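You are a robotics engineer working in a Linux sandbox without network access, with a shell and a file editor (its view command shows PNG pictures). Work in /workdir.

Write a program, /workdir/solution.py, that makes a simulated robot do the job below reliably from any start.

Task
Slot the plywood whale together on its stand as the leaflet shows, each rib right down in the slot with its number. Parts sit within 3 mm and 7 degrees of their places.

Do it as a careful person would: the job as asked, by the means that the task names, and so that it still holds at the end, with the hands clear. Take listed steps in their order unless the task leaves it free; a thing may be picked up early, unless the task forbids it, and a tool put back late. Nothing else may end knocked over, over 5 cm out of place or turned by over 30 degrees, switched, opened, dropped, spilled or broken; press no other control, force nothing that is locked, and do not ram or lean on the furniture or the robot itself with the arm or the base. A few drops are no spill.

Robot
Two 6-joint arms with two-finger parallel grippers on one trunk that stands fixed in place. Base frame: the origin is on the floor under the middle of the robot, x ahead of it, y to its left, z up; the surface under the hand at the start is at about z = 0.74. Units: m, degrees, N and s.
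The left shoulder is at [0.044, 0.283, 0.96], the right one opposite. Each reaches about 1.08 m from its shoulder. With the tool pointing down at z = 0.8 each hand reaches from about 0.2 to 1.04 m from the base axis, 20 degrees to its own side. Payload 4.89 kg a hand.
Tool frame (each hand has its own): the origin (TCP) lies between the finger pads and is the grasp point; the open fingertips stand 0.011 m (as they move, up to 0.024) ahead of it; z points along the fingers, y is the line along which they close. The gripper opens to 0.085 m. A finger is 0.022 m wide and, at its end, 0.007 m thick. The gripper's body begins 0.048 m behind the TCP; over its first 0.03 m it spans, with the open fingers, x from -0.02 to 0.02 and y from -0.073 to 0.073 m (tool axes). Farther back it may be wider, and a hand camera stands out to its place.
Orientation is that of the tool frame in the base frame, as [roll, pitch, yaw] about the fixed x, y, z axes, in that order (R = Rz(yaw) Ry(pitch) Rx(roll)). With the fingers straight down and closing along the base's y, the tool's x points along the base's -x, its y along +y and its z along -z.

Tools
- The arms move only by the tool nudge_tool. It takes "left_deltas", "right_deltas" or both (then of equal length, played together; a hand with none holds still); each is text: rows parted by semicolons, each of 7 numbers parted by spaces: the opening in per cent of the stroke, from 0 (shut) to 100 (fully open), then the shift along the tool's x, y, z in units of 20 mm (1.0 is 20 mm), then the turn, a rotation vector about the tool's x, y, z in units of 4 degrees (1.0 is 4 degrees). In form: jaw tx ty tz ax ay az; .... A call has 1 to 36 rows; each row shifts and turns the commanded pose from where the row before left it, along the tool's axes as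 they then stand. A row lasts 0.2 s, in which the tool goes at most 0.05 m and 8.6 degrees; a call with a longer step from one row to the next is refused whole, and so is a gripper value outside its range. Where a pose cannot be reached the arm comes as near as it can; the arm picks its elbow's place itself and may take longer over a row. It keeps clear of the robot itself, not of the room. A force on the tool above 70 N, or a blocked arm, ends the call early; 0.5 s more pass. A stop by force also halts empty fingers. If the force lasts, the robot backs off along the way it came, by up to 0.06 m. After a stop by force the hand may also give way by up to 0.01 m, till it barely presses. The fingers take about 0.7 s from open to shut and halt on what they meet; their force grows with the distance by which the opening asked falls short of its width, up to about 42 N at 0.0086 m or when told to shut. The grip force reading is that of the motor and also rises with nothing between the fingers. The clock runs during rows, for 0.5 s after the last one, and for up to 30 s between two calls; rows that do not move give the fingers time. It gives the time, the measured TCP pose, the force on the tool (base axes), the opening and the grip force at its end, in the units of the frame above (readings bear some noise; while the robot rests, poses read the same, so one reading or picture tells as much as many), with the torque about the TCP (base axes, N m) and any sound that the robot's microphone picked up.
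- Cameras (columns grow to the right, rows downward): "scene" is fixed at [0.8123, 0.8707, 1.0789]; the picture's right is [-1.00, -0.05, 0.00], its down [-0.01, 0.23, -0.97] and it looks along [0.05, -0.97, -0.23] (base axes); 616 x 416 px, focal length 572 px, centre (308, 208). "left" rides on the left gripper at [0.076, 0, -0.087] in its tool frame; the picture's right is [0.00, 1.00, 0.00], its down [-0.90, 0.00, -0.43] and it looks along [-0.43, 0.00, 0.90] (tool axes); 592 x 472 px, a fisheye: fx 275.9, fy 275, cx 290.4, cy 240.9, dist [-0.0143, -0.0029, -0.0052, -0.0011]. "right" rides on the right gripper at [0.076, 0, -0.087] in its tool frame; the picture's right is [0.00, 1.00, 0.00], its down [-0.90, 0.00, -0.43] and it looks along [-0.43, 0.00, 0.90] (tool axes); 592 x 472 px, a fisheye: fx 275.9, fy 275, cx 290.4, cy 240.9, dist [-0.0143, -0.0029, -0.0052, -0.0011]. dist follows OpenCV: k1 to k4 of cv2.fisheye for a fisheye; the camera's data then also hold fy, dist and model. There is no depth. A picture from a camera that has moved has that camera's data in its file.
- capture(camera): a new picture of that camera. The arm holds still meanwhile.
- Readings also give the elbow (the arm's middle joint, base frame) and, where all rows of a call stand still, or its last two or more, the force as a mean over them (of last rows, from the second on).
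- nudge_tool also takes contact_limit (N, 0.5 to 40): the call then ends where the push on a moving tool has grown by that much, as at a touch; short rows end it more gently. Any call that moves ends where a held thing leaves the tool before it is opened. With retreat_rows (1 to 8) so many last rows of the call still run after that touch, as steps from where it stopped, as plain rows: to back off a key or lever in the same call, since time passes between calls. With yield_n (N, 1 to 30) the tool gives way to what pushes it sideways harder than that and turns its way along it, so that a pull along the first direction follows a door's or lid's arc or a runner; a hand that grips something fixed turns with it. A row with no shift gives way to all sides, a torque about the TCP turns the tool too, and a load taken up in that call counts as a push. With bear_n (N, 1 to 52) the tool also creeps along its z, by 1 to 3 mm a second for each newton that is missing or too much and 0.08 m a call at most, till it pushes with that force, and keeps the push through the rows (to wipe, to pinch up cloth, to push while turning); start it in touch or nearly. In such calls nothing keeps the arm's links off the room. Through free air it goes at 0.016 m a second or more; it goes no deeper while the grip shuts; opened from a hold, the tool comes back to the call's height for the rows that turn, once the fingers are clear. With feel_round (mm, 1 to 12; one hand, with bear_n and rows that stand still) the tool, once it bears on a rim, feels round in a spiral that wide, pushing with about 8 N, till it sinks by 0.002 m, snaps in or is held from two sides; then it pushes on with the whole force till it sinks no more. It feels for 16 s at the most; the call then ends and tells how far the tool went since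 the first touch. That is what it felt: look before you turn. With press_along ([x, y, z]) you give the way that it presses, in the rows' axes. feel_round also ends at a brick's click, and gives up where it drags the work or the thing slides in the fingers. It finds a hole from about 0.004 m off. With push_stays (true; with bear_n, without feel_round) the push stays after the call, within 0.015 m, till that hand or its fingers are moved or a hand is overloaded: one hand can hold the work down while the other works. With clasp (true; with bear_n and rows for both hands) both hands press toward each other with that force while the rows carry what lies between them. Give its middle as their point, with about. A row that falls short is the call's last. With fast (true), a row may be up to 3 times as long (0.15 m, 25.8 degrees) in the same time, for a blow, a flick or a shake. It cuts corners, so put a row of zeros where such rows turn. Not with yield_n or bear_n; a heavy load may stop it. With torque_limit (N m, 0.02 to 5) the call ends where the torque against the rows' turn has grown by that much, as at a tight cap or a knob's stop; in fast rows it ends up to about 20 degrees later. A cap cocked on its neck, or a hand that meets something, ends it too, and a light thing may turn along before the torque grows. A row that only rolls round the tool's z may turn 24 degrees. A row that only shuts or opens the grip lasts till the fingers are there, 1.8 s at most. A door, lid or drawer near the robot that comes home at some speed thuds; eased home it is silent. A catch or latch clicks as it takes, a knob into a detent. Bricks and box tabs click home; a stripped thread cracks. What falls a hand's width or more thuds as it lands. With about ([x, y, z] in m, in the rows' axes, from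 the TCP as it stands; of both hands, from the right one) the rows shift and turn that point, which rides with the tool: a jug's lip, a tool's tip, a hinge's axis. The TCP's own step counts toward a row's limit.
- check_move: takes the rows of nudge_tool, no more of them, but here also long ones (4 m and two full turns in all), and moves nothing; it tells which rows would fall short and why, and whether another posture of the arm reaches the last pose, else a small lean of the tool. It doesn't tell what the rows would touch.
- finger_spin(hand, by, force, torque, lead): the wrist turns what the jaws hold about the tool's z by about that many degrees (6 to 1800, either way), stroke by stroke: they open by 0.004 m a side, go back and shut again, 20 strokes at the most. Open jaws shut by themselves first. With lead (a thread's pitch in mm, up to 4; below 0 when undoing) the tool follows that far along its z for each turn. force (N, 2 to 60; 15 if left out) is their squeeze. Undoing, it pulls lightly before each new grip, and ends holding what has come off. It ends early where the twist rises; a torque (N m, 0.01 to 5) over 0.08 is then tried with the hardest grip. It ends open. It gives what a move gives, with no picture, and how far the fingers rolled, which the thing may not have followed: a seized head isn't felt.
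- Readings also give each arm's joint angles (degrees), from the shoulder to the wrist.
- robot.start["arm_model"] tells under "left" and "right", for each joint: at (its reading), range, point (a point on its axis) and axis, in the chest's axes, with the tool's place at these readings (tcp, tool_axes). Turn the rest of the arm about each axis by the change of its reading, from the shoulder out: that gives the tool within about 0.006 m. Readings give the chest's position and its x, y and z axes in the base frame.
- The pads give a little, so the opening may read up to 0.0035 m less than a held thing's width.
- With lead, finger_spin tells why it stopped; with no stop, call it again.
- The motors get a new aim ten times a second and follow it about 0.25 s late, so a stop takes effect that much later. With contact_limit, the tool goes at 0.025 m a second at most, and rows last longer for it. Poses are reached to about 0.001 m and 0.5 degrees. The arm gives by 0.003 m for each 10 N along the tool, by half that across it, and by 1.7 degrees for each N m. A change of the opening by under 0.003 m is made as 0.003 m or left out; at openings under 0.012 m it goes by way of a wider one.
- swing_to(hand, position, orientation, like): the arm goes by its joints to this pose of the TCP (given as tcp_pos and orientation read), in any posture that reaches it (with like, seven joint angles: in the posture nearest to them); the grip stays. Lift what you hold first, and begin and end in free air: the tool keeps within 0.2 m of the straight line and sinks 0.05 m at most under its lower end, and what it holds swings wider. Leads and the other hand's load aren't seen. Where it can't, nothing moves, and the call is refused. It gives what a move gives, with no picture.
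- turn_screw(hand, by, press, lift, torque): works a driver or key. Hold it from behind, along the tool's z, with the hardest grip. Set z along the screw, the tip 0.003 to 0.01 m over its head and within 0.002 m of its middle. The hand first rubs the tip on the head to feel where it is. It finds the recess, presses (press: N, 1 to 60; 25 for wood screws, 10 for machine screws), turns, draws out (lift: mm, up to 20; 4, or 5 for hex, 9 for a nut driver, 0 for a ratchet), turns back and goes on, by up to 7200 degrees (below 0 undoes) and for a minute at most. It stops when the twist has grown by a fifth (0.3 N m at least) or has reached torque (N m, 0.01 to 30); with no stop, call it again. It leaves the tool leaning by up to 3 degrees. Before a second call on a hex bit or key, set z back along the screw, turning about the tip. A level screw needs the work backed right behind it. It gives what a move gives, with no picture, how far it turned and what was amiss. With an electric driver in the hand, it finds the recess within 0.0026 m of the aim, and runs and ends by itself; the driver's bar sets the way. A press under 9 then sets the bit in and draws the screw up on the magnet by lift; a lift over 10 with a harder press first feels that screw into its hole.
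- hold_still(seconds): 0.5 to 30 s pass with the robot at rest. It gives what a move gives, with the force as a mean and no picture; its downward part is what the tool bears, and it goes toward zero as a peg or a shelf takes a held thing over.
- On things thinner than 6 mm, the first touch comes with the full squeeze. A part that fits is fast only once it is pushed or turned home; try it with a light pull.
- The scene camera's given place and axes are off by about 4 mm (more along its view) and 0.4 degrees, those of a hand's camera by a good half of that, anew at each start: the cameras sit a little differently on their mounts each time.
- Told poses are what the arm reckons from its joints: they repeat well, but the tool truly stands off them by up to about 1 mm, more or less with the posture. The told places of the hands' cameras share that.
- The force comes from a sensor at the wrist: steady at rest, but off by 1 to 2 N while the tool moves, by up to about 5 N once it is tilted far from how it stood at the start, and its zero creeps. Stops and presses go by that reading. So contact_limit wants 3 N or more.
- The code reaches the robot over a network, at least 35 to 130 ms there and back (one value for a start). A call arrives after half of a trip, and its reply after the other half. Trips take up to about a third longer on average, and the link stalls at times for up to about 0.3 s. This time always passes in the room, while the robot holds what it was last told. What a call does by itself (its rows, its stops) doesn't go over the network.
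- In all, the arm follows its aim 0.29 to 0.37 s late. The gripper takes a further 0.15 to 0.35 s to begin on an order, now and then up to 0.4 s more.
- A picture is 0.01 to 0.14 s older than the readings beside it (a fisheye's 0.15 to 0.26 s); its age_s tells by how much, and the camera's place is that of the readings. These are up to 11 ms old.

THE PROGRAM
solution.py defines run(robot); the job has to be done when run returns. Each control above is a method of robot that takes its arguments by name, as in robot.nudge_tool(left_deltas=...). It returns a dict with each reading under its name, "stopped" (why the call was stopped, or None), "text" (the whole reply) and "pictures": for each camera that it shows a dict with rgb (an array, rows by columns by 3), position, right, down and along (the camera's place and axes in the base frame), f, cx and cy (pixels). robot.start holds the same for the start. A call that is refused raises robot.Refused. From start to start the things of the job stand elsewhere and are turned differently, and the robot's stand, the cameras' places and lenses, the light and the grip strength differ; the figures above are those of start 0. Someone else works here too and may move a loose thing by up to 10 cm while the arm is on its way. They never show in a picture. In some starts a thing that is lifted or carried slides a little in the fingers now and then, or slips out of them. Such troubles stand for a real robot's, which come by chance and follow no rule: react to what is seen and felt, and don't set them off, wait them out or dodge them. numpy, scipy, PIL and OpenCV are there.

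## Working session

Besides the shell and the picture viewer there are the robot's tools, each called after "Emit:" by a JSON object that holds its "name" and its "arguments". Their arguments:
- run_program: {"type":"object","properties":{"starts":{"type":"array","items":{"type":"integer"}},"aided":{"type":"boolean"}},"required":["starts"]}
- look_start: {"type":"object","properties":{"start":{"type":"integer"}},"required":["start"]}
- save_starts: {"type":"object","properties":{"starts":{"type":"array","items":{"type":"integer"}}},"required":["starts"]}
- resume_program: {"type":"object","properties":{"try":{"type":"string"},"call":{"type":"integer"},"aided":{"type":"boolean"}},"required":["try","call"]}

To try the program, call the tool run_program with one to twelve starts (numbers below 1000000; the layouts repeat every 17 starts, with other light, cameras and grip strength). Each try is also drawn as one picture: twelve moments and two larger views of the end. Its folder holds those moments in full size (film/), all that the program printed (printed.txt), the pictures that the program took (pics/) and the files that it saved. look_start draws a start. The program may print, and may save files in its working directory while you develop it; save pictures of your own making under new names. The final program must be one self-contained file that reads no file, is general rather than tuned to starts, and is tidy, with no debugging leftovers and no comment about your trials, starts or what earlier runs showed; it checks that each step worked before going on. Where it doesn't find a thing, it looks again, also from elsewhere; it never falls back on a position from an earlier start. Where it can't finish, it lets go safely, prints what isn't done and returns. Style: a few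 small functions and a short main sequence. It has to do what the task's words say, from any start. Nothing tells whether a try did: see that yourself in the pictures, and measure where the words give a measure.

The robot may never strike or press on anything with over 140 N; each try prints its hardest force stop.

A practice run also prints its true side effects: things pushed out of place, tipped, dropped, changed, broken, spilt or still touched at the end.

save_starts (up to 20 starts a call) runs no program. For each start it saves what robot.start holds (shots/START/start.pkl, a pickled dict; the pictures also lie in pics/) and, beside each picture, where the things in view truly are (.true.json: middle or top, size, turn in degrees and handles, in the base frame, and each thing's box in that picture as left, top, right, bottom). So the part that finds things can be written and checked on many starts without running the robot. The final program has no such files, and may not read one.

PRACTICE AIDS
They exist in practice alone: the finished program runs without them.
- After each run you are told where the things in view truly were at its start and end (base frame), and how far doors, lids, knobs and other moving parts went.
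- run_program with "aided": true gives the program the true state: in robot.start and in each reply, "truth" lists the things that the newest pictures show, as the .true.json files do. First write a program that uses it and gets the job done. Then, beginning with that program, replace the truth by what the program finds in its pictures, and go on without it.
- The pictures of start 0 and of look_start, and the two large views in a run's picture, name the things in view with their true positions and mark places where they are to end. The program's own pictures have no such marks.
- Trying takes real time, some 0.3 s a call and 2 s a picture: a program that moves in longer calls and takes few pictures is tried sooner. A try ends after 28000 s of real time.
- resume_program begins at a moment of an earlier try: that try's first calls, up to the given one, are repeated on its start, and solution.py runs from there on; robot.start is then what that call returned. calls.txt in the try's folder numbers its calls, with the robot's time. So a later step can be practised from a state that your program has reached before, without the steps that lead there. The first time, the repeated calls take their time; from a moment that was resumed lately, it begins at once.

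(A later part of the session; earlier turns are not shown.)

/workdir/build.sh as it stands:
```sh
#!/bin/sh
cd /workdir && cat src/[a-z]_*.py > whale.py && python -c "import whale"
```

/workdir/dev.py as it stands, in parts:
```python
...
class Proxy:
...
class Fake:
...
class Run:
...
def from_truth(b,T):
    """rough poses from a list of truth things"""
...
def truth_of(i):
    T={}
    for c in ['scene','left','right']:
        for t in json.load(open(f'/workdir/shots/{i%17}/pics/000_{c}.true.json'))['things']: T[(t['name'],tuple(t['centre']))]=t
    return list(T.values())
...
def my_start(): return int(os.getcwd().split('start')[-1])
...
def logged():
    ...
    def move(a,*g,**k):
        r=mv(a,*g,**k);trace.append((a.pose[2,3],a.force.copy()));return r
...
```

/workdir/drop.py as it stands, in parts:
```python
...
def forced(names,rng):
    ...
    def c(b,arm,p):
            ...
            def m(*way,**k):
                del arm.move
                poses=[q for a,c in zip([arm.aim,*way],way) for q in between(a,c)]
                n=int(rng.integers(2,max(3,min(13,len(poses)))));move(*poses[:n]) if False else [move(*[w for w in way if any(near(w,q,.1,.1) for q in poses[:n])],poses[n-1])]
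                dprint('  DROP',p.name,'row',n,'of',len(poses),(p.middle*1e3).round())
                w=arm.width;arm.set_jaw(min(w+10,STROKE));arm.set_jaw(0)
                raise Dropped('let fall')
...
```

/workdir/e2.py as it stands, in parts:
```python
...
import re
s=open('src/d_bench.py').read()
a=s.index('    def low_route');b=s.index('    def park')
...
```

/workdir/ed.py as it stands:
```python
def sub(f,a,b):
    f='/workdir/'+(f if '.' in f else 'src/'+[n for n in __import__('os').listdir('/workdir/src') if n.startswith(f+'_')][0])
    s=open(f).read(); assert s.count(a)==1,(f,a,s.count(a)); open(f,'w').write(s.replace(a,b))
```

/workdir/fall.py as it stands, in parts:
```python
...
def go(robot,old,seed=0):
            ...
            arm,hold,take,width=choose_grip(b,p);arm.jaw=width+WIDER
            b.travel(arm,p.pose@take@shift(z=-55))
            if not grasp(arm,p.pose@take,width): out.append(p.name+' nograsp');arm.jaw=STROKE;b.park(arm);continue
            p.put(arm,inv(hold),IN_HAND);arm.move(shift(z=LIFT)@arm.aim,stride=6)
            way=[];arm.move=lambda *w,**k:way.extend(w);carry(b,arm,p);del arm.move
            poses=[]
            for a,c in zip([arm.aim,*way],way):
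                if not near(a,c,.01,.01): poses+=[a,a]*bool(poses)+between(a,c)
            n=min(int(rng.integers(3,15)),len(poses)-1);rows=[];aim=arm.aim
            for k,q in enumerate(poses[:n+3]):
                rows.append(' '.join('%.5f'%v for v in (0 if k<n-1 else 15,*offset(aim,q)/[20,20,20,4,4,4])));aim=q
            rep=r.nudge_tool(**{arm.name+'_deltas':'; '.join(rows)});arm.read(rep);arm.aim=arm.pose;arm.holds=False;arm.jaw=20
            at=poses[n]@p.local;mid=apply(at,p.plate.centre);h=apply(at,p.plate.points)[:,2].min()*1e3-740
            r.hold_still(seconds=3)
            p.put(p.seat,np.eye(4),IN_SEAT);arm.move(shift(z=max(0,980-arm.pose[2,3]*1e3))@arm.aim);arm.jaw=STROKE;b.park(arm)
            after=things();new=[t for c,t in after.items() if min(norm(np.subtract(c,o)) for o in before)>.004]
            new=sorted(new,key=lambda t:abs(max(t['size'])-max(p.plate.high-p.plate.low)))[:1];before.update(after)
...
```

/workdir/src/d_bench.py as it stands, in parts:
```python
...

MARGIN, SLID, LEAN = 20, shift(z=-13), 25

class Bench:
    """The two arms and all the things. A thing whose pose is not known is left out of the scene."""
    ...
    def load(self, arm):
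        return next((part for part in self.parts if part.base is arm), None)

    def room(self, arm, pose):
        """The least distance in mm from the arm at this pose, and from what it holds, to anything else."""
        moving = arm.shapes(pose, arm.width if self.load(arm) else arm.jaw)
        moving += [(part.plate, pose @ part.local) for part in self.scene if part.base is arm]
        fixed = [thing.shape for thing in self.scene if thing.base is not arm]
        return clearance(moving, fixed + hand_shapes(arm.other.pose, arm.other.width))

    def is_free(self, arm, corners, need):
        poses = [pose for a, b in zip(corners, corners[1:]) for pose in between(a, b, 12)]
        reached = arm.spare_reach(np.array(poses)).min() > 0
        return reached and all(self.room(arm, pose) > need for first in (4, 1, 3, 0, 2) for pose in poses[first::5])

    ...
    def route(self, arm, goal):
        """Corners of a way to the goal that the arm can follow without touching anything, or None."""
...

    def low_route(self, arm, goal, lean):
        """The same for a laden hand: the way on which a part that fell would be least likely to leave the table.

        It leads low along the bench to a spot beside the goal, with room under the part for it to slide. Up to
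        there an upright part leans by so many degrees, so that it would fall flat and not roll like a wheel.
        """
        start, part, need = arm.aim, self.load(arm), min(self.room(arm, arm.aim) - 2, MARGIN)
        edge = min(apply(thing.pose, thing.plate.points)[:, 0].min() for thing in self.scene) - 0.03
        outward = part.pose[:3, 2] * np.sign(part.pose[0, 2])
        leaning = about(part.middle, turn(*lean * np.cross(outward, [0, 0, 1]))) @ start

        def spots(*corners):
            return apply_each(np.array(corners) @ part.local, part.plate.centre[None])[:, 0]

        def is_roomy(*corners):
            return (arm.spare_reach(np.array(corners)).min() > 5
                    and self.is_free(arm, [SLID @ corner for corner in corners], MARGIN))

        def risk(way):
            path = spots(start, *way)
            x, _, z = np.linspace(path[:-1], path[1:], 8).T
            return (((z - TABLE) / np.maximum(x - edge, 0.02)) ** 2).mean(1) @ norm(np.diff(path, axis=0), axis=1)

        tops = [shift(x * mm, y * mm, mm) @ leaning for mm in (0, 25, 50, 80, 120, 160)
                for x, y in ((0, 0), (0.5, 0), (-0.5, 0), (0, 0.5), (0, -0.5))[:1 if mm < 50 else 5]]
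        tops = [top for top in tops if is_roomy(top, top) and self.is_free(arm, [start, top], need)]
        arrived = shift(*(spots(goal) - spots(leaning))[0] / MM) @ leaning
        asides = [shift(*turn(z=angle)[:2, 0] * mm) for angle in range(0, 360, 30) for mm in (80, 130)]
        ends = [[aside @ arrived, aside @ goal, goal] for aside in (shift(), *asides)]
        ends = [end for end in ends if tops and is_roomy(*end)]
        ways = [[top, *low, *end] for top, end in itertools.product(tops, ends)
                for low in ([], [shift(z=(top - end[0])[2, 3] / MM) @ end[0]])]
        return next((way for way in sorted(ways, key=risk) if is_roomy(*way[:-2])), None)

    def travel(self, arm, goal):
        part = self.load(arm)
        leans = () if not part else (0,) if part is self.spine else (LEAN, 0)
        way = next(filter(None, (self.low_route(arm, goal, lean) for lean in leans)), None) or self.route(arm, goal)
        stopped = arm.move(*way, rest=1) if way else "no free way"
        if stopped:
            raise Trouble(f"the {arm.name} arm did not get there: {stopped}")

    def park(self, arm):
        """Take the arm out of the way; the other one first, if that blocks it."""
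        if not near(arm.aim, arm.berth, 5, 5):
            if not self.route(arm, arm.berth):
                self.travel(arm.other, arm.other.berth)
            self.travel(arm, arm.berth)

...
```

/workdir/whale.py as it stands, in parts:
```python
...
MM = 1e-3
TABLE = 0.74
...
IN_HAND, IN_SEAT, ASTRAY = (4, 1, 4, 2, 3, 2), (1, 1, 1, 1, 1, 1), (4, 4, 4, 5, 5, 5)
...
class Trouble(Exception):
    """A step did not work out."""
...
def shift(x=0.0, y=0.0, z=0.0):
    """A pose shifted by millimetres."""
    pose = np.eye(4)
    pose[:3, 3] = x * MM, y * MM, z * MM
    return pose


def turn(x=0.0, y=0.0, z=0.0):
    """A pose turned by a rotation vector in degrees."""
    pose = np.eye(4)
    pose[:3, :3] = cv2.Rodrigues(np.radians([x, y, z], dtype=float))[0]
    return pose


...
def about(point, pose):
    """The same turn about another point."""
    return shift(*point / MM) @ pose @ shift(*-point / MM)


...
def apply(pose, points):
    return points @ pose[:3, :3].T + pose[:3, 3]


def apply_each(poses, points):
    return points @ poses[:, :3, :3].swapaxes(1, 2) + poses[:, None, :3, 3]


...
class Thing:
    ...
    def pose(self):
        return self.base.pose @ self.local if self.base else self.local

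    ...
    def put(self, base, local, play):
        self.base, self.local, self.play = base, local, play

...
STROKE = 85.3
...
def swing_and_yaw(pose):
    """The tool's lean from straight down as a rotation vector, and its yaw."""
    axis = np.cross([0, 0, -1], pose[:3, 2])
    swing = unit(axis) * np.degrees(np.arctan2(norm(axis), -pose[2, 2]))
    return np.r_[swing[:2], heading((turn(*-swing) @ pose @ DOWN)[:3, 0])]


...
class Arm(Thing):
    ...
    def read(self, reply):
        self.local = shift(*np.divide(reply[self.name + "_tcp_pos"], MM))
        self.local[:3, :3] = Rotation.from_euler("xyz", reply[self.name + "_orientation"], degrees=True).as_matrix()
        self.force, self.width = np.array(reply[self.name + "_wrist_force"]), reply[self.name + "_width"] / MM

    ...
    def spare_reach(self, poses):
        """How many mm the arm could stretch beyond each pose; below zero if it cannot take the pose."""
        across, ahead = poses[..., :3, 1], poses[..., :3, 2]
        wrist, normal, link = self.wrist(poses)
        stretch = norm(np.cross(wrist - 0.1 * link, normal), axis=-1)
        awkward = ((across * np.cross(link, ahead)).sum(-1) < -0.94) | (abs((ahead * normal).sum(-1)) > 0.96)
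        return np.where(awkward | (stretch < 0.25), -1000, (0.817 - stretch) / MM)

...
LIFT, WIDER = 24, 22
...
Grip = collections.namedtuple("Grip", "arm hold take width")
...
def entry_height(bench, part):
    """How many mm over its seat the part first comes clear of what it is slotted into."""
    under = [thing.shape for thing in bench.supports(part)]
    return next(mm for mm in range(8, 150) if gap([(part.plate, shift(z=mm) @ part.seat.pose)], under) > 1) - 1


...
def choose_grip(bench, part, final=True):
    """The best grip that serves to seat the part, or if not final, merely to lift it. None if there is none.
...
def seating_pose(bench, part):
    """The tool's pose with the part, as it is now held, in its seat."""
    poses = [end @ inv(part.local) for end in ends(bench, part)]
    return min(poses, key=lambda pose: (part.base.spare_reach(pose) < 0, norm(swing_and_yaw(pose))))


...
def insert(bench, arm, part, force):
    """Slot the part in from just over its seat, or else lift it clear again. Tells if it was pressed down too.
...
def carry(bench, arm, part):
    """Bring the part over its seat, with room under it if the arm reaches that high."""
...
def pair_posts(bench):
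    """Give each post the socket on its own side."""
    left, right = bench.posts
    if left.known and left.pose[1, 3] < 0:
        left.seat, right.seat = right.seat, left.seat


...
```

```bash
cd /workdir; cat > e3.py <<'EOF'
from ed import sub
s=open('src/d_bench.py').read()
a=s.index('    def low_route');b=s.index('    def park')
new='''    def low_route(self, arm, goal, lean):
        """The same for a laden hand: the way on which a part that fell would be likeliest to stay within reach.

        It leads low along the bench to a spot beside the goal, with room under the part for it to slide. Up to
        there an upright part leans by so many degrees, so that it would fall flat and not roll like a wheel.
        """
        start, part, need = arm.aim, self.load(arm), min(self.room(arm, arm.aim) - 2, MARGIN)
        edge = min(apply(thing.pose, thing.plate.points)[:, 0].min() for thing in self.scene) - 0.03
        outward = part.pose[:3, 2] * np.sign(part.pose[0, 2])
        leaning = about(part.middle, turn(*lean * np.cross(outward, [0, 0, 1]))) @ start
        firsts = [shift(z=mm) @ leaning for mm in (0, 15, 30, 50)]
        if (first := next((first for first in firsts if self.is_free(arm, [start, first], need)), None)) is None:
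            return None

        def spots(*corners):
            return apply_each(np.array(corners) @ part.local, part.plate.centre[None])[:, 0]

        def is_roomy(*corners):
            return (arm.spare_reach(np.array(corners)).min() > 5
                    and self.is_free(arm, [SLID @ corner for corner in corners], MARGIN))

        def risk(way):
            path = spots(*way)
            x, _, z = np.linspace(path[:-1], path[1:], 8).T
            leeway = np.minimum(x - edge, FURTHEST - x).clip(0.02)
            return (((z - TABLE) / leeway) ** 2).mean(1) @ norm(np.diff(path, axis=0), axis=1)

        tops = [shift(x * mm, y * mm, mm) @ first for mm in (0, 25, 50, 80, 120, 160)
                for x, y in ((0, 0), (0.5, 0), (-0.5, 0), (0, 0.5), (0, -0.5))[:1 if mm < 50 else 5]]
        tops = [top for top in tops if is_roomy(top, top) and self.is_free(arm, [first, top], need)]
        arrived = shift(*(spots(goal) - spots(first))[0] / MM) @ first
        asides = [shift(*turn(z=angle)[:2, 0] * mm) for angle in range(0, 360, 30) for mm in (80, 130)]
        ends = [[aside @ arrived, aside @ goal, goal] for aside in (shift(), *asides)]
        ends = [end for end in ends if tops and is_roomy(*end)]
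        ways = [[first, top, *low, *end] for top, end in itertools.product(tops, ends)
                for low in ([], [shift(z=(top - end[0])[2, 3] / MM) @ end[0]])]
        return next((way for way in sorted(ways, key=risk) if is_roomy(*way[1:-2])), None)

    def travel(self, arm, goal):
        part = self.load(arm)
        leans = () if not part else (0,) if part is self.spine else (35, 20, 0)
        way = next(filter(None, (self.low_route(arm, goal, lean) for lean in leans)), None) or self.route(arm, goal)
        stopped = arm.move(*way, rest=1) if way else "no free way"
        if stopped:
            raise Trouble(f"the {arm.name} arm did not get there: {stopped}")

'''
open('src/d_bench.py','w').write(s[:a]+new+s[b:])
sub('d','MARGIN, SLID, LEAN = 20, shift(z=-13), 25','MARGIN, SLID, FURTHEST = 20, shift(z=-13), 1.06')
EOF
python e3.py; ./build.sh; cat > t23.py <<'EOF'
"""the carrying routes of a layout"""
from dev import *
for i in map(int,sys.argv[1:]):
    b=Bench(Fake());from_truth(b,truth_of(i));pair_posts(b);print('layout',i);short=[]
    for p in b.parts:
        for a in b.arms: a.local=a.aim=a.berth;a.width=a.jaw=STROKE
        gr=choose_grip(b,p)
        if gr:
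            arm=gr.arm;arm.local=arm.aim=shift(z=LIFT)@p.pose@gr.take;arm.width=gr.width;p.put(arm,inv(gr.hold),IN_HAND)
            way=[];arm.move=lambda *w,**k:way.extend(w);low=[];lr=b.low_route
            b.low_route=lambda a,g,l:low.append((lr(a,g,l),l)) or low[-1][0]
            t=time.time();carry(b,arm,p);t=time.time()-t;del arm.move,b.low_route
            at=lambda T:'%d,%d,%d'%(*apply(T@p.local,p.plate.centre)[:2]*1e3,apply(T@p.local,p.plate.points)[:,2].min()*1e3-740)
            w=[at(x) for x in [arm.aim,*way]];w=[x for k,x in enumerate(w) if x not in w[:k]]
            kind=low[-1][1] if low[-1][0] else 'OLD'
            short.append('%s:%s(%.0f)'%(p.name.replace(' ',''),kind,t))
            if not os.environ.get('Q'): print('  %-7s %s %.1fs %s'%(p.name,arm.name[0],t,kind),' > '.join(w),flush=True)
        p.base,p.local=p.seat,np.eye(4)
    if os.environ.get('Q'): print('  ',*[s for s in short if ':35' not in s and 'spine:0' not in s or int(s.split('(')[1][:-1])>6],flush=True)
EOF
python t23.py 3 & (Q=1 python t23.py 0 1 2 4 5 > q1.txt); wait; (Q=1 python t23.py 6 7 8 9 10 11 > q2.txt & Q=1 python t23.py 12 13 14 15 16 > q3.txt; wait); cat q1.txt q2.txt q3.txt | paste - -
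```

```text
layout 3
  post 1  l 2.5s 35 730,351,30 > 730,351,35 > 755,351,85 > 728,88,75 > 728,88,70
  post 2  r 1.9s 35 713,-220,30 > 713,-220,35 > 713,-220,60 > 797,-80,60 > 797,-80,75 > 797,-80,70
  spine   r 1.4s 0 961,-48,30 > 961,-48,55 > 769,-11,137 > 769,-11,134
  rib 1   l 2.5s 35 879,324,30 > 879,324,36 > 879,299,86 > 804,100,191 > 804,100,185 > 724,100,185
  rib 2   r 2.2s 20 840,-338,30 > 840,-338,81 > 840,-278,201 > 798,-36,201 > 798,-36,182 > 798,-36,180 > 733,75,180
  rib 3   r 2.6s 35 789,-227,30 > 789,-227,35 > 749,-227,115 > 743,51,181 > 743,51,175
  rib 4   l 3.1s 35 801,227,30 > 801,227,35 > 801,227,60 > 822,67,174 > 822,67,169 > 753,27,169
  rib 5   r 2.7s 35 864,-234,30 > 864,-234,34 > 864,-234,194 > 832,-36,168 > 832,-36,163 > 763,3,163
  rib 6   l 2.7s 35 875,216,30 > 875,216,34 > 875,176,114 > 842,19,162 > 842,19,158 > 772,-20,158
  rib 7   r 2.9s 35 765,-328,30 > 765,-328,33 > 765,-288,113 > 782,-124,159 > 782,-124,156 > 782,-44,156
  rib 8   l 2.5s 35 804,331,30 > 804,331,32 > 804,331,57 > 857,43,158 > 857,43,155 > 792,-68,155
  rib 9   r 1.9s 35 693,-307,30 > 693,-307,32 > 693,-307,57 > 762,-162,57 > 762,-162,158 > 762,-162,156 > 802,-92,156
  rib 10  l 2.8s 35 727,278,30 > 727,278,31 > 767,278,111 > 851,-47,160 > 851,-47,159 > 811,-116,159
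  spout   l 3.4s 35 725,211,30 > 725,211,34 > 765,211,114 > 713,125,187 > 713,125,183
  fluke   r 1.8s 35 946,-349,38 > 921,-349,88 > 835,-256,88 > 835,-256,211 > 835,-176,211
Still running in the background as job /tmp/bash_jobs.1000/9889904fea1a (pid 14782).
```

```bash
cd /workdir; cat q1.txt q2.txt q3.txt | paste - -; ps aux | grep t23 | head
```

```text
layout 0	   rib5:20(3)
layout 1	   rib8:OLD(3)
layout 2	   rib8:OLD(2) rib10:OLD(2)
layout 4	  
layout 5	  
layout 6	  
layout 12	   rib8:OLD(2)
agent    14960  0.0  0.0   4320  2644 ?        S    00:32   0:00 grep t23
```

```bash
cd /workdir; pkill -f t23.py; sleep 1; cat > t31.py <<'EOF'
from dev import *
i=int(sys.argv[1]);b=Bench(Fake());from_truth(b,truth_of(i));pair_posts(b)
for p in b.parts:
    for a in b.arms: a.local=a.aim=a.berth;a.width=a.jaw=STROKE
    if p.name in sys.argv[2:]:
        t=time.time();gr=choose_grip(b,p);t=time.time()-t
        arm=gr.arm;arm.local=arm.aim=shift(z=LIFT)@p.pose@gr.take;arm.width=gr.width;p.put(arm,inv(gr.hold),IN_HAND)
        goal=shift(z=entry_height(b,p)+46)@seating_pose(b,p)
        print(p.name,'%.1fs'%t,arm.name,swing_and_yaw(arm.pose),swing_and_yaw(goal),'room start %.1f goal %.1f slid %.1f'%(b.room(arm,arm.pose),b.room(arm,goal),b.room(arm,SLID@goal)),'spare',arm.spare_reach(goal))
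    p.base,p.local=p.seat,np.eye(4)
EOF
python t31.py 1 "rib 7" "rib 8" "rib 9" & python t31.py 2 "rib 8" "rib 10"; wait
```

```text
rib 8 22.8s left [-10.   0. -90.] [ 1.91 -9.82 11.  ] room start 10.0 goal 39.3 slid 26.4 spare 4.9107741508807035
rib 10 40.9s left [-20.   0. -90.] [  3.82 -19.63  11.  ] room start 10.0 goal 35.8 slid 24.3 spare -3.154786224663697
rib 7 16.4s right [ -0.   0. 100.] [0. 0. 6.] room start 10.0 goal 39.0 slid 26.1 spare 98.00617180124682
rib 8 22.9s left [ -9.99   0.52 -93.  ] [ 1.05 -9.95  6.  ] room start 10.0 goal 39.3 slid 26.4 spare 1.3521379248654375
rib 9 24.9s right [ -0.   0. 100.] [0. 0. 6.] room start 10.0 goal 39.0 slid 26.1 spare 81.06454447588496
```

```bash
cd /workdir; cat > e4.py <<'EOF'
from ed import sub
s=open('src/d_bench.py').read()
a=s.index('    def low_route');b=s.index('    def travel')
new='''    def is_roomy(self, arm, corners, need=MARGIN):
        """If the way is well within reach, and free even for a part that has slid down in the fingers."""
        return arm.spare_reach(np.array(corners)).min() > 4 and self.is_free(arm, SLID @ np.array(corners), need)

    def set_offs(self, arm, lean):
        """Free ways by which a part that has just been lifted leans outward by so many degrees and comes clear."""
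        part, need = self.load(arm), min(self.room(arm, arm.aim) - 2, MARGIN)
        outward = part.pose[:3, 2] * np.sign(part.pose[0, 2])
        leaning = about(part.middle, turn(*lean * np.cross(outward, [0, 0, 1]))) @ arm.aim
        for first in (shift(z=mm) @ leaning for mm in (0, 15, 30, 50)):
            if self.is_free(arm, [arm.aim, first], need):
                tops = [shift(*aside, mm) @ first for mm in (25, 50, 80, 120, 160)
                        for aside in ((0, 0), (40, 0), (80, 0), (-40, 0), (0, 40), (0, -40))]
                return [[first, top] for top in (first, *tops)
                        if self.is_roomy(arm, [top, top]) and self.is_free(arm, [first, top], need)]
        return []

    def run_ins(self, arm, carried, goal):
        """Free ways to the goal from a spot beside it, where the hand turns from how it has carried the part."""
        middle = apply(self.load(arm).local, self.load(arm).plate.centre)
        arrived = shift(*(apply(goal, middle) - apply(carried, middle)) / MM) @ carried
        need, slid_need = (min(self.room(arm, pose) - 2, MARGIN) for pose in (goal, SLID @ goal))
        asides = [shift(*turn(z=angle)[:2, 0] * mm) for angle in range(0, 360, 30) for mm in (80, 130)]
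        ways = [[aside @ arrived, aside @ goal, goal] for aside in (shift(), *asides)]
        return [way for way in ways if self.is_roomy(arm, way[:2])
                and self.is_roomy(arm, way[1:], slid_need) and self.is_free(arm, way[1:], max(need, 3))]

    def low_route(self, arm, goal, lean):
        """For a laden hand, the way on which a part that fell would be likeliest to stay within reach, or None.

        It leads low along the bench, and an upright part leans so that it would fall flat and not roll like a wheel.
        """
        part, starts = self.load(arm), self.set_offs(arm, lean)
        edge = min(apply(thing.pose, thing.plate.points)[:, 0].min() for thing in self.scene) - 0.03

        def risk(way):
            spots = apply_each(np.array(way) @ part.local, part.plate.centre[None])[:, 0]
            x, _, z = np.linspace(spots[:-1], spots[1:], 8).T
            leeway = np.minimum(x - edge, FURTHEST - x).clip(0.02)
            return (((z - TABLE) / leeway) ** 2).mean(1) @ norm(np.diff(spots, axis=0), axis=1)

        ends = self.run_ins(arm, starts[0][0], goal) if starts else []
        ways = [[first, top, shift(*(end[0] - top)[:2, 3] * share / MM) @ top, *end]
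                for (first, top), end, share in itertools.product(starts, ends, (0, 0.5, 1))]
        return next((way for way in sorted(ways, key=risk) if self.is_roomy(arm, way[1:4])), None)

'''
open('src/d_bench.py','w').write(s[:a]+new+s[b:])
EOF
python e4.py; ./build.sh; awk 'length>120' whale.py; cat > t23.py <<'EOF'
"""the carrying routes of a layout (grips cached)"""
from dev import *
for i in map(int,sys.argv[1:]):
    b=Bench(Fake());from_truth(b,truth_of(i));pair_posts(b);print('layout',i);short=[]
    f='/workdir/cache_grips_%d.pkl'%i;G=pickle.load(open(f,'rb')) if os.path.exists(f) else {}
    for p in b.parts:
        for a in b.arms: a.local=a.aim=a.berth;a.width=a.jaw=STROKE
        if p.name not in G:
            gr=choose_grip(b,p);G[p.name]=gr and (gr.arm.name,*gr[1:]);pickle.dump(G,open(f,'wb'))
        gr=G[p.name] and Grip(getattr(b,G[p.name][0]),*G[p.name][1:])
        if gr:
            arm=gr.arm;arm.local=arm.aim=shift(z=LIFT)@p.pose@gr.take;arm.width=gr.width;p.put(arm,inv(gr.hold),IN_HAND)
            way=[];arm.move=lambda *w,**k:way.extend(w);low=[];lr=b.low_route
            b.low_route=lambda a,g,l:low.append((lr(a,g,l),l)) or low[-1][0]
            t=time.time();carry(b,arm,p);t=time.time()-t;del arm.move,b.low_route
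            at=lambda T:'%d,%d,%d'%(*apply(T@p.local,p.plate.centre)[:2]*1e3,apply(T@p.local,p.plate.points)[:,2].min()*1e3-740)
            w=[at(x) for x in [arm.aim,*way]];w=[x for k,x in enumerate(w) if x not in w[:k]]
            kind=low[-1][1] if low[-1][0] else 'OLD'
            short.append('%s:%s(%.0f)'%(p.name.replace(' ',''),kind,t))
            if not os.environ.get('Q'): print('  %-7s %s %.1fs %s'%(p.name,arm.name[0],t,kind),' > '.join(w),flush=True)
        p.base,p.local=p.seat,np.eye(4)
    if os.environ.get('Q'): print('  ',*[s for s in short if ':35' not in s and 'spine:0' not in s or int(s.split('(')[1][:-1])>10],flush=True)
EOF
python t23.py 3 > q1.txt & python t23.py 1 > q2.txt; wait; cat q1.txt q2.txt
```

```text
layout 3
  post 1  l 3.6s 35 730,351,30 > 730,351,35 > 810,351,85 > 825,187,85 > 841,23,75 > 841,23,70 > 728,88,70
  post 2  r 2.8s 35 713,-220,30 > 713,-220,35 > 713,-220,60 > 755,-150,60 > 797,-80,75 > 797,-80,70
  spine   r 2.3s 0 961,-48,30 > 921,-48,55 > 885,-29,55 > 849,-11,137 > 849,-11,134 > 769,-11,134
  rib 1   l 4.0s 35 879,324,30 > 879,324,36 > 879,284,86 > 804,100,191 > 804,100,185 > 724,100,185
  rib 2   r 3.6s 20 840,-338,30 > 840,-338,81 > 840,-298,201 > 819,-167,201 > 798,-36,182 > 798,-36,180 > 733,75,180
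  rib 3   r 5.6s 35 789,-227,30 > 789,-227,35 > 829,-227,195 > 856,-13,181 > 856,-13,175 > 743,51,175
  rib 4   l 5.2s 35 801,227,30 > 801,227,35 > 801,187,60 > 822,67,174 > 822,67,169 > 753,27,169
  rib 5   r 5.7s 35 864,-234,30 > 864,-234,34 > 864,-194,194 > 832,-36,168 > 832,-36,163 > 763,3,163
  rib 6   l 5.3s 35 875,216,30 > 875,216,34 > 875,176,114 > 842,19,162 > 842,19,158 > 772,-20,158
  rib 7   r 7.8s 35 765,-328,30 > 765,-328,33 > 845,-328,58 > 794,-221,58 > 742,-113,159 > 742,-113,156 > 782,-44,156
  rib 8   l 4.3s 35 804,331,30 > 804,331,32 > 884,331,57 > 832,0,158 > 832,0,155 > 792,-68,155
  rib 9   r 3.1s 35 693,-307,30 > 693,-307,32 > 773,-307,57 > 767,-235,57 > 762,-162,158 > 762,-162,156 > 802,-92,156
  rib 10  l 4.5s 35 727,278,30 > 727,278,31 > 807,278,81 > 876,-4,160 > 876,-4,159 > 811,-116,159
  spout   l 4.9s 35 725,211,30 > 725,211,34 > 805,211,84 > 713,125,187 > 713,125,183
  fluke   r 2.7s 35 946,-349,38 > 906,-349,63 > 870,-302,63 > 835,-256,211 > 835,-176,211
layout 1
  post 1  l 2.9s 35 682,309,30 > 682,309,35 > 762,309,115 > 780,165,115 > 797,22,75 > 797,22,70
  post 2  r 3.3s 35 681,-389,30 > 681,-389,35 > 681,-349,60 > 747,-198,75 > 747,-198,70 > 816,-158,70
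  spine   r 1.8s 0 909,-15,29 > 869,-15,79 > 808,-84,136 > 808,-84,134
  rib 1   l 4.2s 35 831,277,30 > 831,277,36 > 831,237,86 > 796,35,191 > 796,35,185
  rib 2   r 8.0s 35 844,-450,30 > 844,-450,36 > 844,-410,156 > 863,-103,186 > 863,-103,180 > 798,9,180
  rib 3   r 6.3s 35 754,-366,30 > 753,-366,35 > 753,-326,85 > 757,-206,85 > 761,-86,181 > 761,-86,175 > 801,-16,175
  rib 4   l 3.9s 35 751,181,30 > 751,181,35 > 831,181,115 > 873,-2,174 > 873,-2,169 > 804,-42,169
  rib 5   r 7.2s 35 826,-344,30 > 826,-344,34 > 786,-344,84 > 776,-241,84 > 767,-137,168 > 767,-137,163 > 807,-68,163
  rib 6   l 5.4s 35 825,170,30 > 825,170,34 > 865,170,114 > 879,-54,162 > 879,-54,158 > 809,-94,158
  rib 7   r 5.9s 35 772,-469,30 > 772,-469,33 > 812,-469,58 > 792,-329,58 > 772,-189,159 > 772,-189,156 > 812,-120,156
  rib 8   l 6.3s 35 756,286,30 > 756,286,32 > 836,286,192 > 791,50,192 > 745,-186,142 > 745,-186,139 > 815,-146,139
  rib 9   r 4.4s 35 697,-477,30 > 697,-477,32 > 777,-477,57 > 748,-211,57 > 748,-211,158 > 748,-211,156 > 817,-171,156
  rib 10  r 5.5s 35 678,236,30 > 678,236,31 > 758,236,191 > 885,-85,160 > 885,-85,159 > 820,-197,159
  spout   l 3.0s 35 675,168,30 > 675,168,34 > 755,168,59 > 794,150,59 > 833,132,187 > 833,132,183 > 793,62,183
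  fluke   r 3.1s 35 957,-387,38 > 917,-387,63 > 872,-364,63 > 827,-341,211 > 827,-261,211
```

```bash
cd /workdir; cat > solution.py <<'EOF'
import sys; sys.path.insert(0,'/workdir'); import fall,dev
def run(robot): fall.go(robot, old=False, seed=0 if dev.my_start()<170 else 50)
EOF
sed -i 's/rng.integers(3,15)/rng.integers(3,24)/' fall.py
```

```text
(no output)
```

Emit:
{"name": "run_program", "arguments": {"starts": [153,154,156,157,170,171], "aided": true}}

```text
start 153: the program ran to its end; ended at 346 s after 106 calls; force stops 0; side effects: none; picture: runs/058_start153/film.png
truly, at the start (base frame, m): whale stand middle [0.818, -0.063, 0.752], turned -94.0 degrees; forked post middle [0.736, 0.323, 0.788], turned -12.0 degrees; forked post middle [0.675, -0.324, 0.788], turned 15.0 degrees; whale spine middle [0.972, 0.001, 0.798], turned -88.0 degrees; whale rib middle [0.878, 0.268, 0.793], turned -12.0 degrees; whale rib middle [0.843, -0.37, 0.791], turned 15.0 degrees; whale rib middle [0.745, -0.295, 0.788], turned 15.0 degrees; whale rib middle [0.783, 0.187, 0.785], turned -12.0 degrees; whale rib middle [0.815, -0.266, 0.782], turned 15.0 degrees; whale rib middle [0.855, 0.163, 0.778], turned -12.0 degrees; whale rib middle [0.772, -0.396, 0.775], turned 15.0 degrees; whale rib middle [0.806, 0.289, 0.771], turned -12.0 degrees; whale rib middle [0.699, -0.411, 0.768], turned 15.0 degrees; whale rib middle [0.721, 0.252, 0.764], turned -12.0 degrees; water spout middle [0.706, 0.186, 0.779], turned -12.0 degrees; tail fluke middle [0.962, -0.313, 0.757], turned -13.0 degrees
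truly, at the end (base frame, m): whale stand middle [0.818, -0.063, 0.752], turned -94.0 degrees; forked post middle [0.745, -0.002, 0.743], turned 26.0 degrees; forked post middle [0.799, -0.309, 0.763], turned 73.0 degrees; whale spine middle [0.972, 0.001, 0.798], turned -88.0 degrees; whale rib middle [0.877, 0.269, 0.793], turned -12.0 degrees; whale rib middle [0.843, -0.37, 0.791], turned 16.0 degrees; whale rib middle [0.745, -0.295, 0.788], turned 15.0 degrees; whale rib middle [0.782, 0.187, 0.785], turned -12.0 degrees; whale rib middle [0.938, -0.324, 0.763], turned 21.0 degrees; whale rib middle [0.841, 0.182, 0.763], turned -21.0 degrees; whale rib middle [0.76, -0.427, 0.763], turned -21.0 degrees; whale rib middle [0.781, 0.298, 0.763], turned -20.0 degrees; whale rib middle [0.686, -0.411, 0.763], turned -14.0 degrees; whale rib middle [0.727, 0.285, 0.763], turned -12.0 degrees; water spout middle [0.743, 0.177, 0.763], turned 159.0 degrees; tail fluke middle [0.964, -0.314, 0.757], turned -12.0 degrees

start 154: the program ran to its end; ended at 348 s after 105 calls; force stops 0; side effects: wh post1 on the floor; wh spout on the floor; picture: runs/058_start154/film.png
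truly, at the start (base frame, m): whale stand middle [0.807, -0.069, 0.752], turned -84.0 degrees; forked post middle [0.683, 0.309, 0.788], turned -3.0 degrees; forked post middle [0.681, -0.389, 0.788], turned 10.0 degrees; whale spine middle [0.909, -0.016, 0.798], turned -90.0 degrees; whale rib middle [0.831, 0.278, 0.793], turned -3.0 degrees; whale rib middle [0.844, -0.451, 0.791], turned 10.0 degrees; whale rib middle [0.754, -0.367, 0.788], turned 10.0 degrees; whale rib middle [0.751, 0.182, 0.785], turned -3.0 degrees; whale rib middle [0.826, -0.345, 0.782], turned 10.0 degrees; whale rib middle [0.826, 0.17, 0.778], turned -3.0 degrees; whale rib middle [0.771, -0.471, 0.775], turned 10.0 degrees; whale rib middle [0.757, 0.287, 0.771], turned -3.0 degrees; whale rib middle [0.696, -0.478, 0.768], turned 10.0 degrees; whale rib middle [0.679, 0.236, 0.764], turned -3.0 degrees; water spout middle [0.675, 0.169, 0.779], turned -3.0 degrees; tail fluke middle [0.957, -0.387, 0.757], turned 0.0 degrees
truly, at the end (base frame, m): whale stand middle [0.807, -0.069, 0.752], turned -84.0 degrees; forked post middle [0.669, -0.307, 0.743], turned 146.0 degrees; whale spine middle [0.91, -0.016, 0.798], turned -89.0 degrees; whale rib middle [0.831, 0.278, 0.793], turned -3.0 degrees; whale rib middle [0.845, -0.451, 0.791], turned 10.0 degrees; whale rib middle [0.754, -0.367, 0.788], turned 10.0 degrees; whale rib middle [0.751, 0.182, 0.785], turned -3.0 degrees; whale rib middle [0.921, -0.201, 0.743], turned -104.0 degrees; whale rib middle [0.894, -0.197, 0.759], turned 159.0 degrees; whale rib middle [0.752, -0.478, 0.763], turned 12.0 degrees; whale rib middle [0.746, 0.291, 0.763], turned 171.0 degrees; whale rib middle [0.879, -0.292, 0.743], turned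 -150.0 degrees; whale rib middle [0.875, 0.068, 0.753], turned -179.0 degrees; water spout middle [1.003, -0.694, 0.003], turned -45.0 degrees; tail fluke middle [0.957, -0.387, 0.757], turned 0.0 degrees; slotted rack middle [0.763, -0.416, 0.75], turned -80.0 degrees

start 156: the program ran to its end; ended at 342 s after 104 calls; force stops 0; side effects: none; picture: runs/058_start156/film.png
truly, at the start (base frame, m): whale stand middle [0.763, 0.004, 0.752], turned -68.0 degrees; forked post middle [0.73, 0.353, 0.788], turned -2.0 degrees; forked post middle [0.713, -0.22, 0.788], turned -13.0 degrees; whale spine middle [0.961, -0.048, 0.798], turned -89.0 degrees; whale rib middle [0.879, 0.325, 0.793], turned -2.0 degrees; whale rib middle [0.841, -0.339, 0.791], turned -13.0 degrees; whale rib middle [0.789, -0.227, 0.788], turned -13.0 degrees; whale rib middle [0.801, 0.227, 0.785], turned -2.0 degrees; whale rib middle [0.864, -0.234, 0.782], turned -13.0 degrees; whale rib middle [0.875, 0.217, 0.778], turned -2.0 degrees; whale rib middle [0.766, -0.329, 0.775], turned -13.0 degrees; whale rib middle [0.804, 0.332, 0.771], turned -2.0 degrees; whale rib middle [0.694, -0.308, 0.768], turned -13.0 degrees; whale rib middle [0.727, 0.28, 0.764], turned -2.0 degrees; water spout middle [0.725, 0.213, 0.779], turned -2.0 degrees; tail fluke middle [0.946, -0.349, 0.757], turned -2.0 degrees
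truly, at the end (base frame, m): whale stand middle [0.763, 0.004, 0.752], turned -68.0 degrees; forked post middle [0.848, 0.027, 0.743], turned 105.0 degrees; forked post middle [0.683, -0.213, 0.759], turned 167.0 degrees; whale spine middle [0.962, -0.048, 0.798], turned -89.0 degrees; whale rib middle [0.879, 0.324, 0.793], turned -2.0 degrees; whale rib middle [0.84, -0.339, 0.791], turned -13.0 degrees; whale rib middle [0.788, -0.227, 0.788], turned -13.0 degrees; whale rib middle [0.801, 0.227, 0.785], turned -2.0 degrees; whale rib middle [0.841, -0.239, 0.763], turned 45.0 degrees; whale rib middle [0.855, 0.205, 0.763], turned 171.0 degrees; whale rib middle [0.744, -0.328, 0.763], turned 47.0 degrees; whale rib middle [0.867, -0.026, 0.747], turned -38.0 degrees; whale rib middle [0.819, -0.13, 0.758], turned 113.0 degrees; whale rib middle [0.846, 0.244, 0.767], turned -83.0 degrees; water spout middle [0.693, 0.213, 0.757], turned 178.0 degrees; tail fluke middle [0.946, -0.349, 0.757], turned -2.0 degrees

start 157: the program ran to its end; ended at 365 s after 107 calls; force stops 0; side effects: none; picture: runs/058_start157/film.png
truly, at the start (base frame, m): whale stand middle [0.85, -0.111, 0.752], turned -107.0 degrees; forked post middle [0.697, 0.222, 0.788], turned 19.0 degrees; forked post middle [0.725, -0.379, 0.788], turned -16.0 degrees; whale spine middle [0.984, -0.109, 0.798], turned -90.0 degrees; whale rib middle [0.847, 0.248, 0.793], turned 19.0 degrees; whale rib middle [0.846, -0.504, 0.791], turned -16.0 degrees; whale rib middle [0.8, -0.39, 0.788], turned -16.0 degrees; whale rib middle [0.808, 0.129, 0.785], turned 19.0 degrees; whale rib middle [0.875, -0.4, 0.782], turned -16.0 degrees; whale rib middle [0.882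, 0.146, 0.778], turned 19.0 degrees; whale rib middle [0.772, -0.491, 0.775], turned -16.0 degrees; whale rib middle [0.774, 0.229, 0.771], turned 19.0 degrees; whale rib middle [0.701, -0.466, 0.768], turned -16.0 degrees; whale rib middle [0.721, 0.153, 0.764], turned 19.0 degrees; water spout middle [0.742, 0.09, 0.779], turned 19.0 degrees; tail fluke middle [1.069, -0.42, 0.757], turned 14.0 degrees
truly, at the end (base frame, m): whale stand middle [0.85, -0.111, 0.752], turned -107.0 degrees; forked post middle [0.863, 0.052, 0.743], turned 38.0 degrees; forked post middle [0.83, -0.278, 0.757], turned -106.0 degrees; whale spine middle [0.985, -0.109, 0.798], turned -90.0 degrees; whale rib middle [0.847, 0.248, 0.793], turned 19.0 degrees; whale rib middle [0.845, -0.504, 0.791], turned -16.0 degrees; whale rib middle [0.799, -0.39, 0.788], turned -16.0 degrees; whale rib middle [0.808, 0.129, 0.785], turned 19.0 degrees; whale rib middle [0.961, -0.289, 0.743], turned -105.0 degrees; whale rib middle [0.881, 0.139, 0.763], turned -174.0 degrees; whale rib middle [0.936, -0.068, 0.757], turned -17.0 degrees; whale rib middle [0.953, -0.19, 0.743], turned 46.0 degrees; whale rib middle [0.741, -0.295, 0.743], turned -164.0 degrees; whale rib middle [0.706, 0.152, 0.763], turned 2.0 degrees; water spout middle [0.869, 0.043, 0.76], turned 73.0 degrees; tail fluke middle [1.069, -0.42, 0.757], turned 14.0 degrees

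start 170: the program ran to its end; ended at 352 s after 104 calls; force stops 0; side effects: none; picture: runs/058_start170/film.png
truly, at the start (base frame, m): whale stand middle [0.818, -0.063, 0.752], turned -94.0 degrees; forked post middle [0.736, 0.323, 0.788], turned -12.0 degrees; forked post middle [0.675, -0.324, 0.788], turned 15.0 degrees; whale spine middle [0.972, 0.001, 0.798], turned -88.0 degrees; whale rib middle [0.878, 0.268, 0.793], turned -12.0 degrees; whale rib middle [0.843, -0.37, 0.791], turned 15.0 degrees; whale rib middle [0.745, -0.295, 0.788], turned 15.0 degrees; whale rib middle [0.783, 0.187, 0.785], turned -12.0 degrees; whale rib middle [0.815, -0.266, 0.782], turned 15.0 degrees; whale rib middle [0.855, 0.163, 0.778], turned -12.0 degrees; whale rib middle [0.772, -0.396, 0.775], turned 15.0 degrees; whale rib middle [0.806, 0.289, 0.771], turned -12.0 degrees; whale rib middle [0.699, -0.411, 0.768], turned 15.0 degrees; whale rib middle [0.721, 0.252, 0.764], turned -12.0 degrees; water spout middle [0.706, 0.186, 0.779], turned -12.0 degrees; tail fluke middle [0.962, -0.313, 0.757], turned -13.0 degrees
truly, at the end (base frame, m): whale stand middle [0.818, -0.063, 0.752], turned -94.0 degrees; forked post middle [0.789, 0.156, 0.799], turned -30.0 degrees; forked post middle [0.894, -0.313, 0.743], turned -84.0 degrees; whale spine middle [0.972, 0.001, 0.798], turned -88.0 degrees; whale rib middle [0.878, 0.269, 0.793], turned -12.0 degrees; whale rib middle [0.843, -0.37, 0.791], turned 15.0 degrees; whale rib middle [0.745, -0.295, 0.788], turned 15.0 degrees; whale rib middle [0.781, 0.187, 0.785], turned -12.0 degrees; whale rib middle [1.01, -0.16, 0.743], turned -43.0 degrees; whale rib middle [0.885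, -0.136, 0.772], turned 28.0 degrees; whale rib middle [0.953, -0.015, 0.765], turned 10.0 degrees; whale rib middle [0.841, 0.193, 0.763], turned -169.0 degrees; whale rib middle [0.747, -0.406, 0.763], turned 166.0 degrees; whale rib middle [0.757, -0.218, 0.756], turned 107.0 degrees; water spout middle [0.914, 0.018, 0.743], turned 149.0 degrees; tail fluke middle [0.968, -0.316, 0.757], turned -6.0 degrees

start 171: the program ran to its end; ended at 331 s after 98 calls; force stops 0; side effects: none; picture: runs/058_start171/film.png
truly, at the start (base frame, m): whale stand middle [0.807, -0.069, 0.752], turned -84.0 degrees; forked post middle [0.683, 0.309, 0.788], turned -3.0 degrees; forked post middle [0.681, -0.389, 0.788], turned 10.0 degrees; whale spine middle [0.909, -0.016, 0.798], turned -90.0 degrees; whale rib middle [0.831, 0.278, 0.793], turned -3.0 degrees; whale rib middle [0.844, -0.451, 0.791], turned 10.0 degrees; whale rib middle [0.754, -0.367, 0.788], turned 10.0 degrees; whale rib middle [0.751, 0.182, 0.785], turned -3.0 degrees; whale rib middle [0.826, -0.345, 0.782], turned 10.0 degrees; whale rib middle [0.826, 0.17, 0.778], turned -3.0 degrees; whale rib middle [0.771, -0.471, 0.775], turned 10.0 degrees; whale rib middle [0.757, 0.287, 0.771], turned -3.0 degrees; whale rib middle [0.696, -0.478, 0.768], turned 10.0 degrees; whale rib middle [0.679, 0.236, 0.764], turned -3.0 degrees; water spout middle [0.675, 0.169, 0.779], turned -3.0 degrees; tail fluke middle [0.957, -0.387, 0.757], turned 0.0 degrees
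truly, at the end (base frame, m): whale stand middle [0.807, -0.069, 0.752], turned -84.0 degrees; forked post middle [0.797, 0.308, 0.787], turned -3.0 degrees; forked post middle [0.725, -0.109, 0.76], turned 19.0 degrees; whale spine middle [0.909, -0.016, 0.798], turned -90.0 degrees; whale rib middle [0.833, 0.278, 0.793], turned -3.0 degrees; whale rib middle [0.845, -0.451, 0.791], turned 10.0 degrees; whale rib middle [0.755, -0.367, 0.788], turned 10.0 degrees; whale rib middle [0.751, 0.182, 0.785], turned -3.0 degrees; whale rib middle [0.885, -0.209, 0.757], turned -39.0 degrees; whale rib middle [0.873, 0.137, 0.755], turned 0.0 degrees; whale rib middle [0.89, -0.733, 0.766], turned 17.0 degrees; whale rib middle [0.756, 0.287, 0.772], turned -3.0 degrees; whale rib middle [0.782, -0.503, 0.763], turned 173.0 degrees; whale rib middle [0.668, 0.282, 0.763], turned 29.0 degrees; water spout middle [0.711, 0.162, 0.763], turned 172.0 degrees; tail fluke middle [0.957, -0.387, 0.757], turned 0.0 degrees
```

```bash
cd /workdir; for d in runs/058_*; do echo $d; cat $d/fall.txt; done
```

```text
runs/058_start153
post 1 row 20 h 76 tilt 35 yaw -12 at 784,97 -> d -39 -99 z 3
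post 2 row 16 h 116 tilt 35 yaw 15 at 803,-274 -> d -4 -35 z 23
rib 5 row 13 h 143 tilt 20 yaw 15 at 885,-194 -> d 53 -130 z 23
rib 6 row 8 h 98 tilt 35 yaw -12 at 854,147 -> d -13 34 z 23
rib 7 row 9 h 106 tilt 35 yaw 15 at 796,-396 -> d -36 -31 z 23
rib 8 row 3 h 32 tilt 28 yaw -12 at 804,291 -> d -23 7 z 23
rib 9 row 4 h 33 tilt 35 yaw 15 at 699,-412 -> d -13 1 z 23
rib 10 row 3 h 31 tilt 28 yaw -12 at 720,252 -> d 7 33 z 23
spout row 6 h 35 tilt 35 yaw -12 at 706,186 -> d 37 -9 z 23
runs/058_start154
post 1 row 12 h 117 tilt 35 yaw -3 at 763,309 -> d 232 256 z -737
post 2 row 13 h 62 tilt 35 yaw 10 at 714,-274 -> d -45 -33 z 3
rib 5 row 18 h 168 tilt 35 yaw 10 at 872,-181 -> d 18 -3 z 19
rib 6 row 22 h 163 tilt 35 yaw -3 at 810,-94 -> d 84 -103 z 19
rib 7 row 3 h 32 tilt 28 yaw 10 at 773,-470 -> d -20 -8 z 23
rib 8 row 6 h 33 tilt 35 yaw -3 at 755,288 -> d -9 3 z 23
rib 9 row 20 h 149 tilt 35 yaw 10 at 754,-265 -> d 125 -27 z 3
rib 10 row 22 h 172 tilt 35 yaw -3 at 821,11 -> d 54 57 z 13
spout row 8 h 82 tilt 35 yaw -3 at 707,169 -> d 296 -863 z -737
runs/058_start156
post 1 row 20 h 79 tilt 35 yaw -2 at 831,133 -> d 18 -106 z 3
post 2 row 4 h 36 tilt 35 yaw -13 at 714,-220 -> d -31 7 z 19
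rib 5 row 6 h 49 tilt 35 yaw -13 at 865,-233 -> d -24 -6 z 23
rib 6 row 7 h 62 tilt 35 yaw -2 at 875,197 -> d -19 8 z 23
rib 7 row 6 h 34 tilt 35 yaw -13 at 765,-329 -> d -21 1 z 23
rib 8 row 19 h 145 tilt 35 yaw -2 at 848,96 -> d 19 -122 z 7
rib 9 row 21 h 159 tilt 35 yaw -13 at 762,-162 -> d 57 32 z 18
rib 10 row 15 h 111 tilt 35 yaw -2 at 828,194 -> d 19 50 z 27
spout row 3 h 32 tilt 28 yaw -2 at 726,213 -> d -33 0 z 17
runs/058_start157
post 1 row 18 h 116 tilt 35 yaw 19 at 826,139 -> d 37 -87 z 3
post 2 row 22 h 70 tilt 22 yaw -44 at 824,-278 -> d 6 -0 z 17
rib 5 row 21 h 166 tilt 29 yaw -29 at 851,-240 -> d 110 -49 z 3
rib 6 row 13 h 115 tilt 35 yaw 19 at 832,93 -> d 16 36 z 52
rib 7 row 22 h 156 tilt 35 yaw -16 at 868,-309 -> d 68 241 z 17
rib 8 row 23 h 143 tilt 35 yaw 19 at 785,-66 -> d 168 -124 z 3
rib 9 row 23 h 82 tilt 35 yaw -16 at 750,-171 -> d -9 -124 z 3
rib 10 row 4 h 31 tilt 35 yaw 19 at 722,152 -> d -16 -0 z 23
spout row 12 h 154 tilt 35 yaw 19 at 821,90 -> d 48 -47 z 20
runs/058_start170
post 1 row 19 h 81 tilt 35 yaw -12 at 788,125 -> d -0 38 z 61
post 2 row 19 h 76 tilt 35 yaw 15 at 852,-223 -> d 42 -90 z 3
rib 5 row 18 h 165 tilt 20 yaw 15 at 818,-63 -> d 192 -97 z 3
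rib 6 row 20 h 164 tilt 35 yaw -12 at 821,-63 -> d 64 -73 z 32
rib 7 row 20 h 156 tilt 35 yaw 15 at 854,-291 -> d 99 276 z 25
rib 8 row 14 h 112 tilt 35 yaw -12 at 798,244 -> d 43 -51 z 23
rib 9 row 8 h 73 tilt 35 yaw 15 at 737,-410 -> d 10 4 z 23
rib 10 row 23 h 154 tilt 35 yaw -12 at 774,-66 -> d -17 -152 z 16
spout row 20 h 187 tilt 35 yaw -12 at 827,68 -> d 87 -50 z 3
runs/058_start171
post 1 row 11 h 117 tilt 35 yaw -3 at 762,309 -> d 34 -1 z 47
post 2 row 22 h 73 tilt 30 yaw -4 at 748,-198 -> d -23 89 z 20
rib 5 row 22 h 166 tilt 25 yaw -10 at 873,-178 -> d 12 -31 z 17
rib 6 row 9 h 129 tilt 35 yaw -4 at 864,170 -> d 9 -33 z 15
rib 7 row 10 h 113 tilt 35 yaw 10 at 772,-429 -> d 118 -304 z 26
rib 8 nograsp
rib 9 row 8 h 72 tilt 35 yaw 10 at 737,-480 -> d 45 -23 z 23
rib 10 row 9 h 111 tilt 35 yaw -3 at 717,236 -> d -49 46 z 23
spout row 7 h 57 tilt 35 yaw -3 at 691,169 -> d 20 -7 z 23
```

```bash
cd /workdir; mkdir -p old/c10b && cp -r src whale.py old/c10b/; sed -i 's/min(13,len(poses))/min(15,len(poses))/' drop.py; cat > solution.py <<'EOF'
import sys; sys.path.insert(0,'/workdir'); import drop,dev,whale,numpy as np
SETS=[['post 1','rib 7','rib 10'],['post 2','rib 8','spout'],['rib 6','rib 9','rib 10'],['post 1','rib 8','rib 9'],['post 2','rib 7','spout'],['rib 5','rib 8','rib 10']]
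def run(robot):
    dev.logged();drop.forced(SETS[dev.my_start()%6],np.random.default_rng(dev.my_start()));whale.run(dev.Proxy(robot))
EOF
cat rep.py
```

```text
import sys,glob,re
for d in sorted(sum([glob.glob('runs/%s*'%a) for a in sys.argv[1:]],[])):
    print('==',d);cur=''
    for l in open(d+'/dev.txt'):
        m=re.match(r'^(post \d|rib \d+|spine|spout|fluke) #',l)
        if m: cur=m[1]
        if re.search(r'RECOVER|ASTRAY|SLIPPED|GAVE|PUSH|HOLD_OUT|FAILED|SWEEP|DROP|^survey.*(TROUBLE|missing \[.+\])|^inspect.*\[.+\]|STOPPED(?!.*sank and)',l): print('  ',cur,'|',l.strip()[:int(__import__('os').environ.get('W',150))])
```

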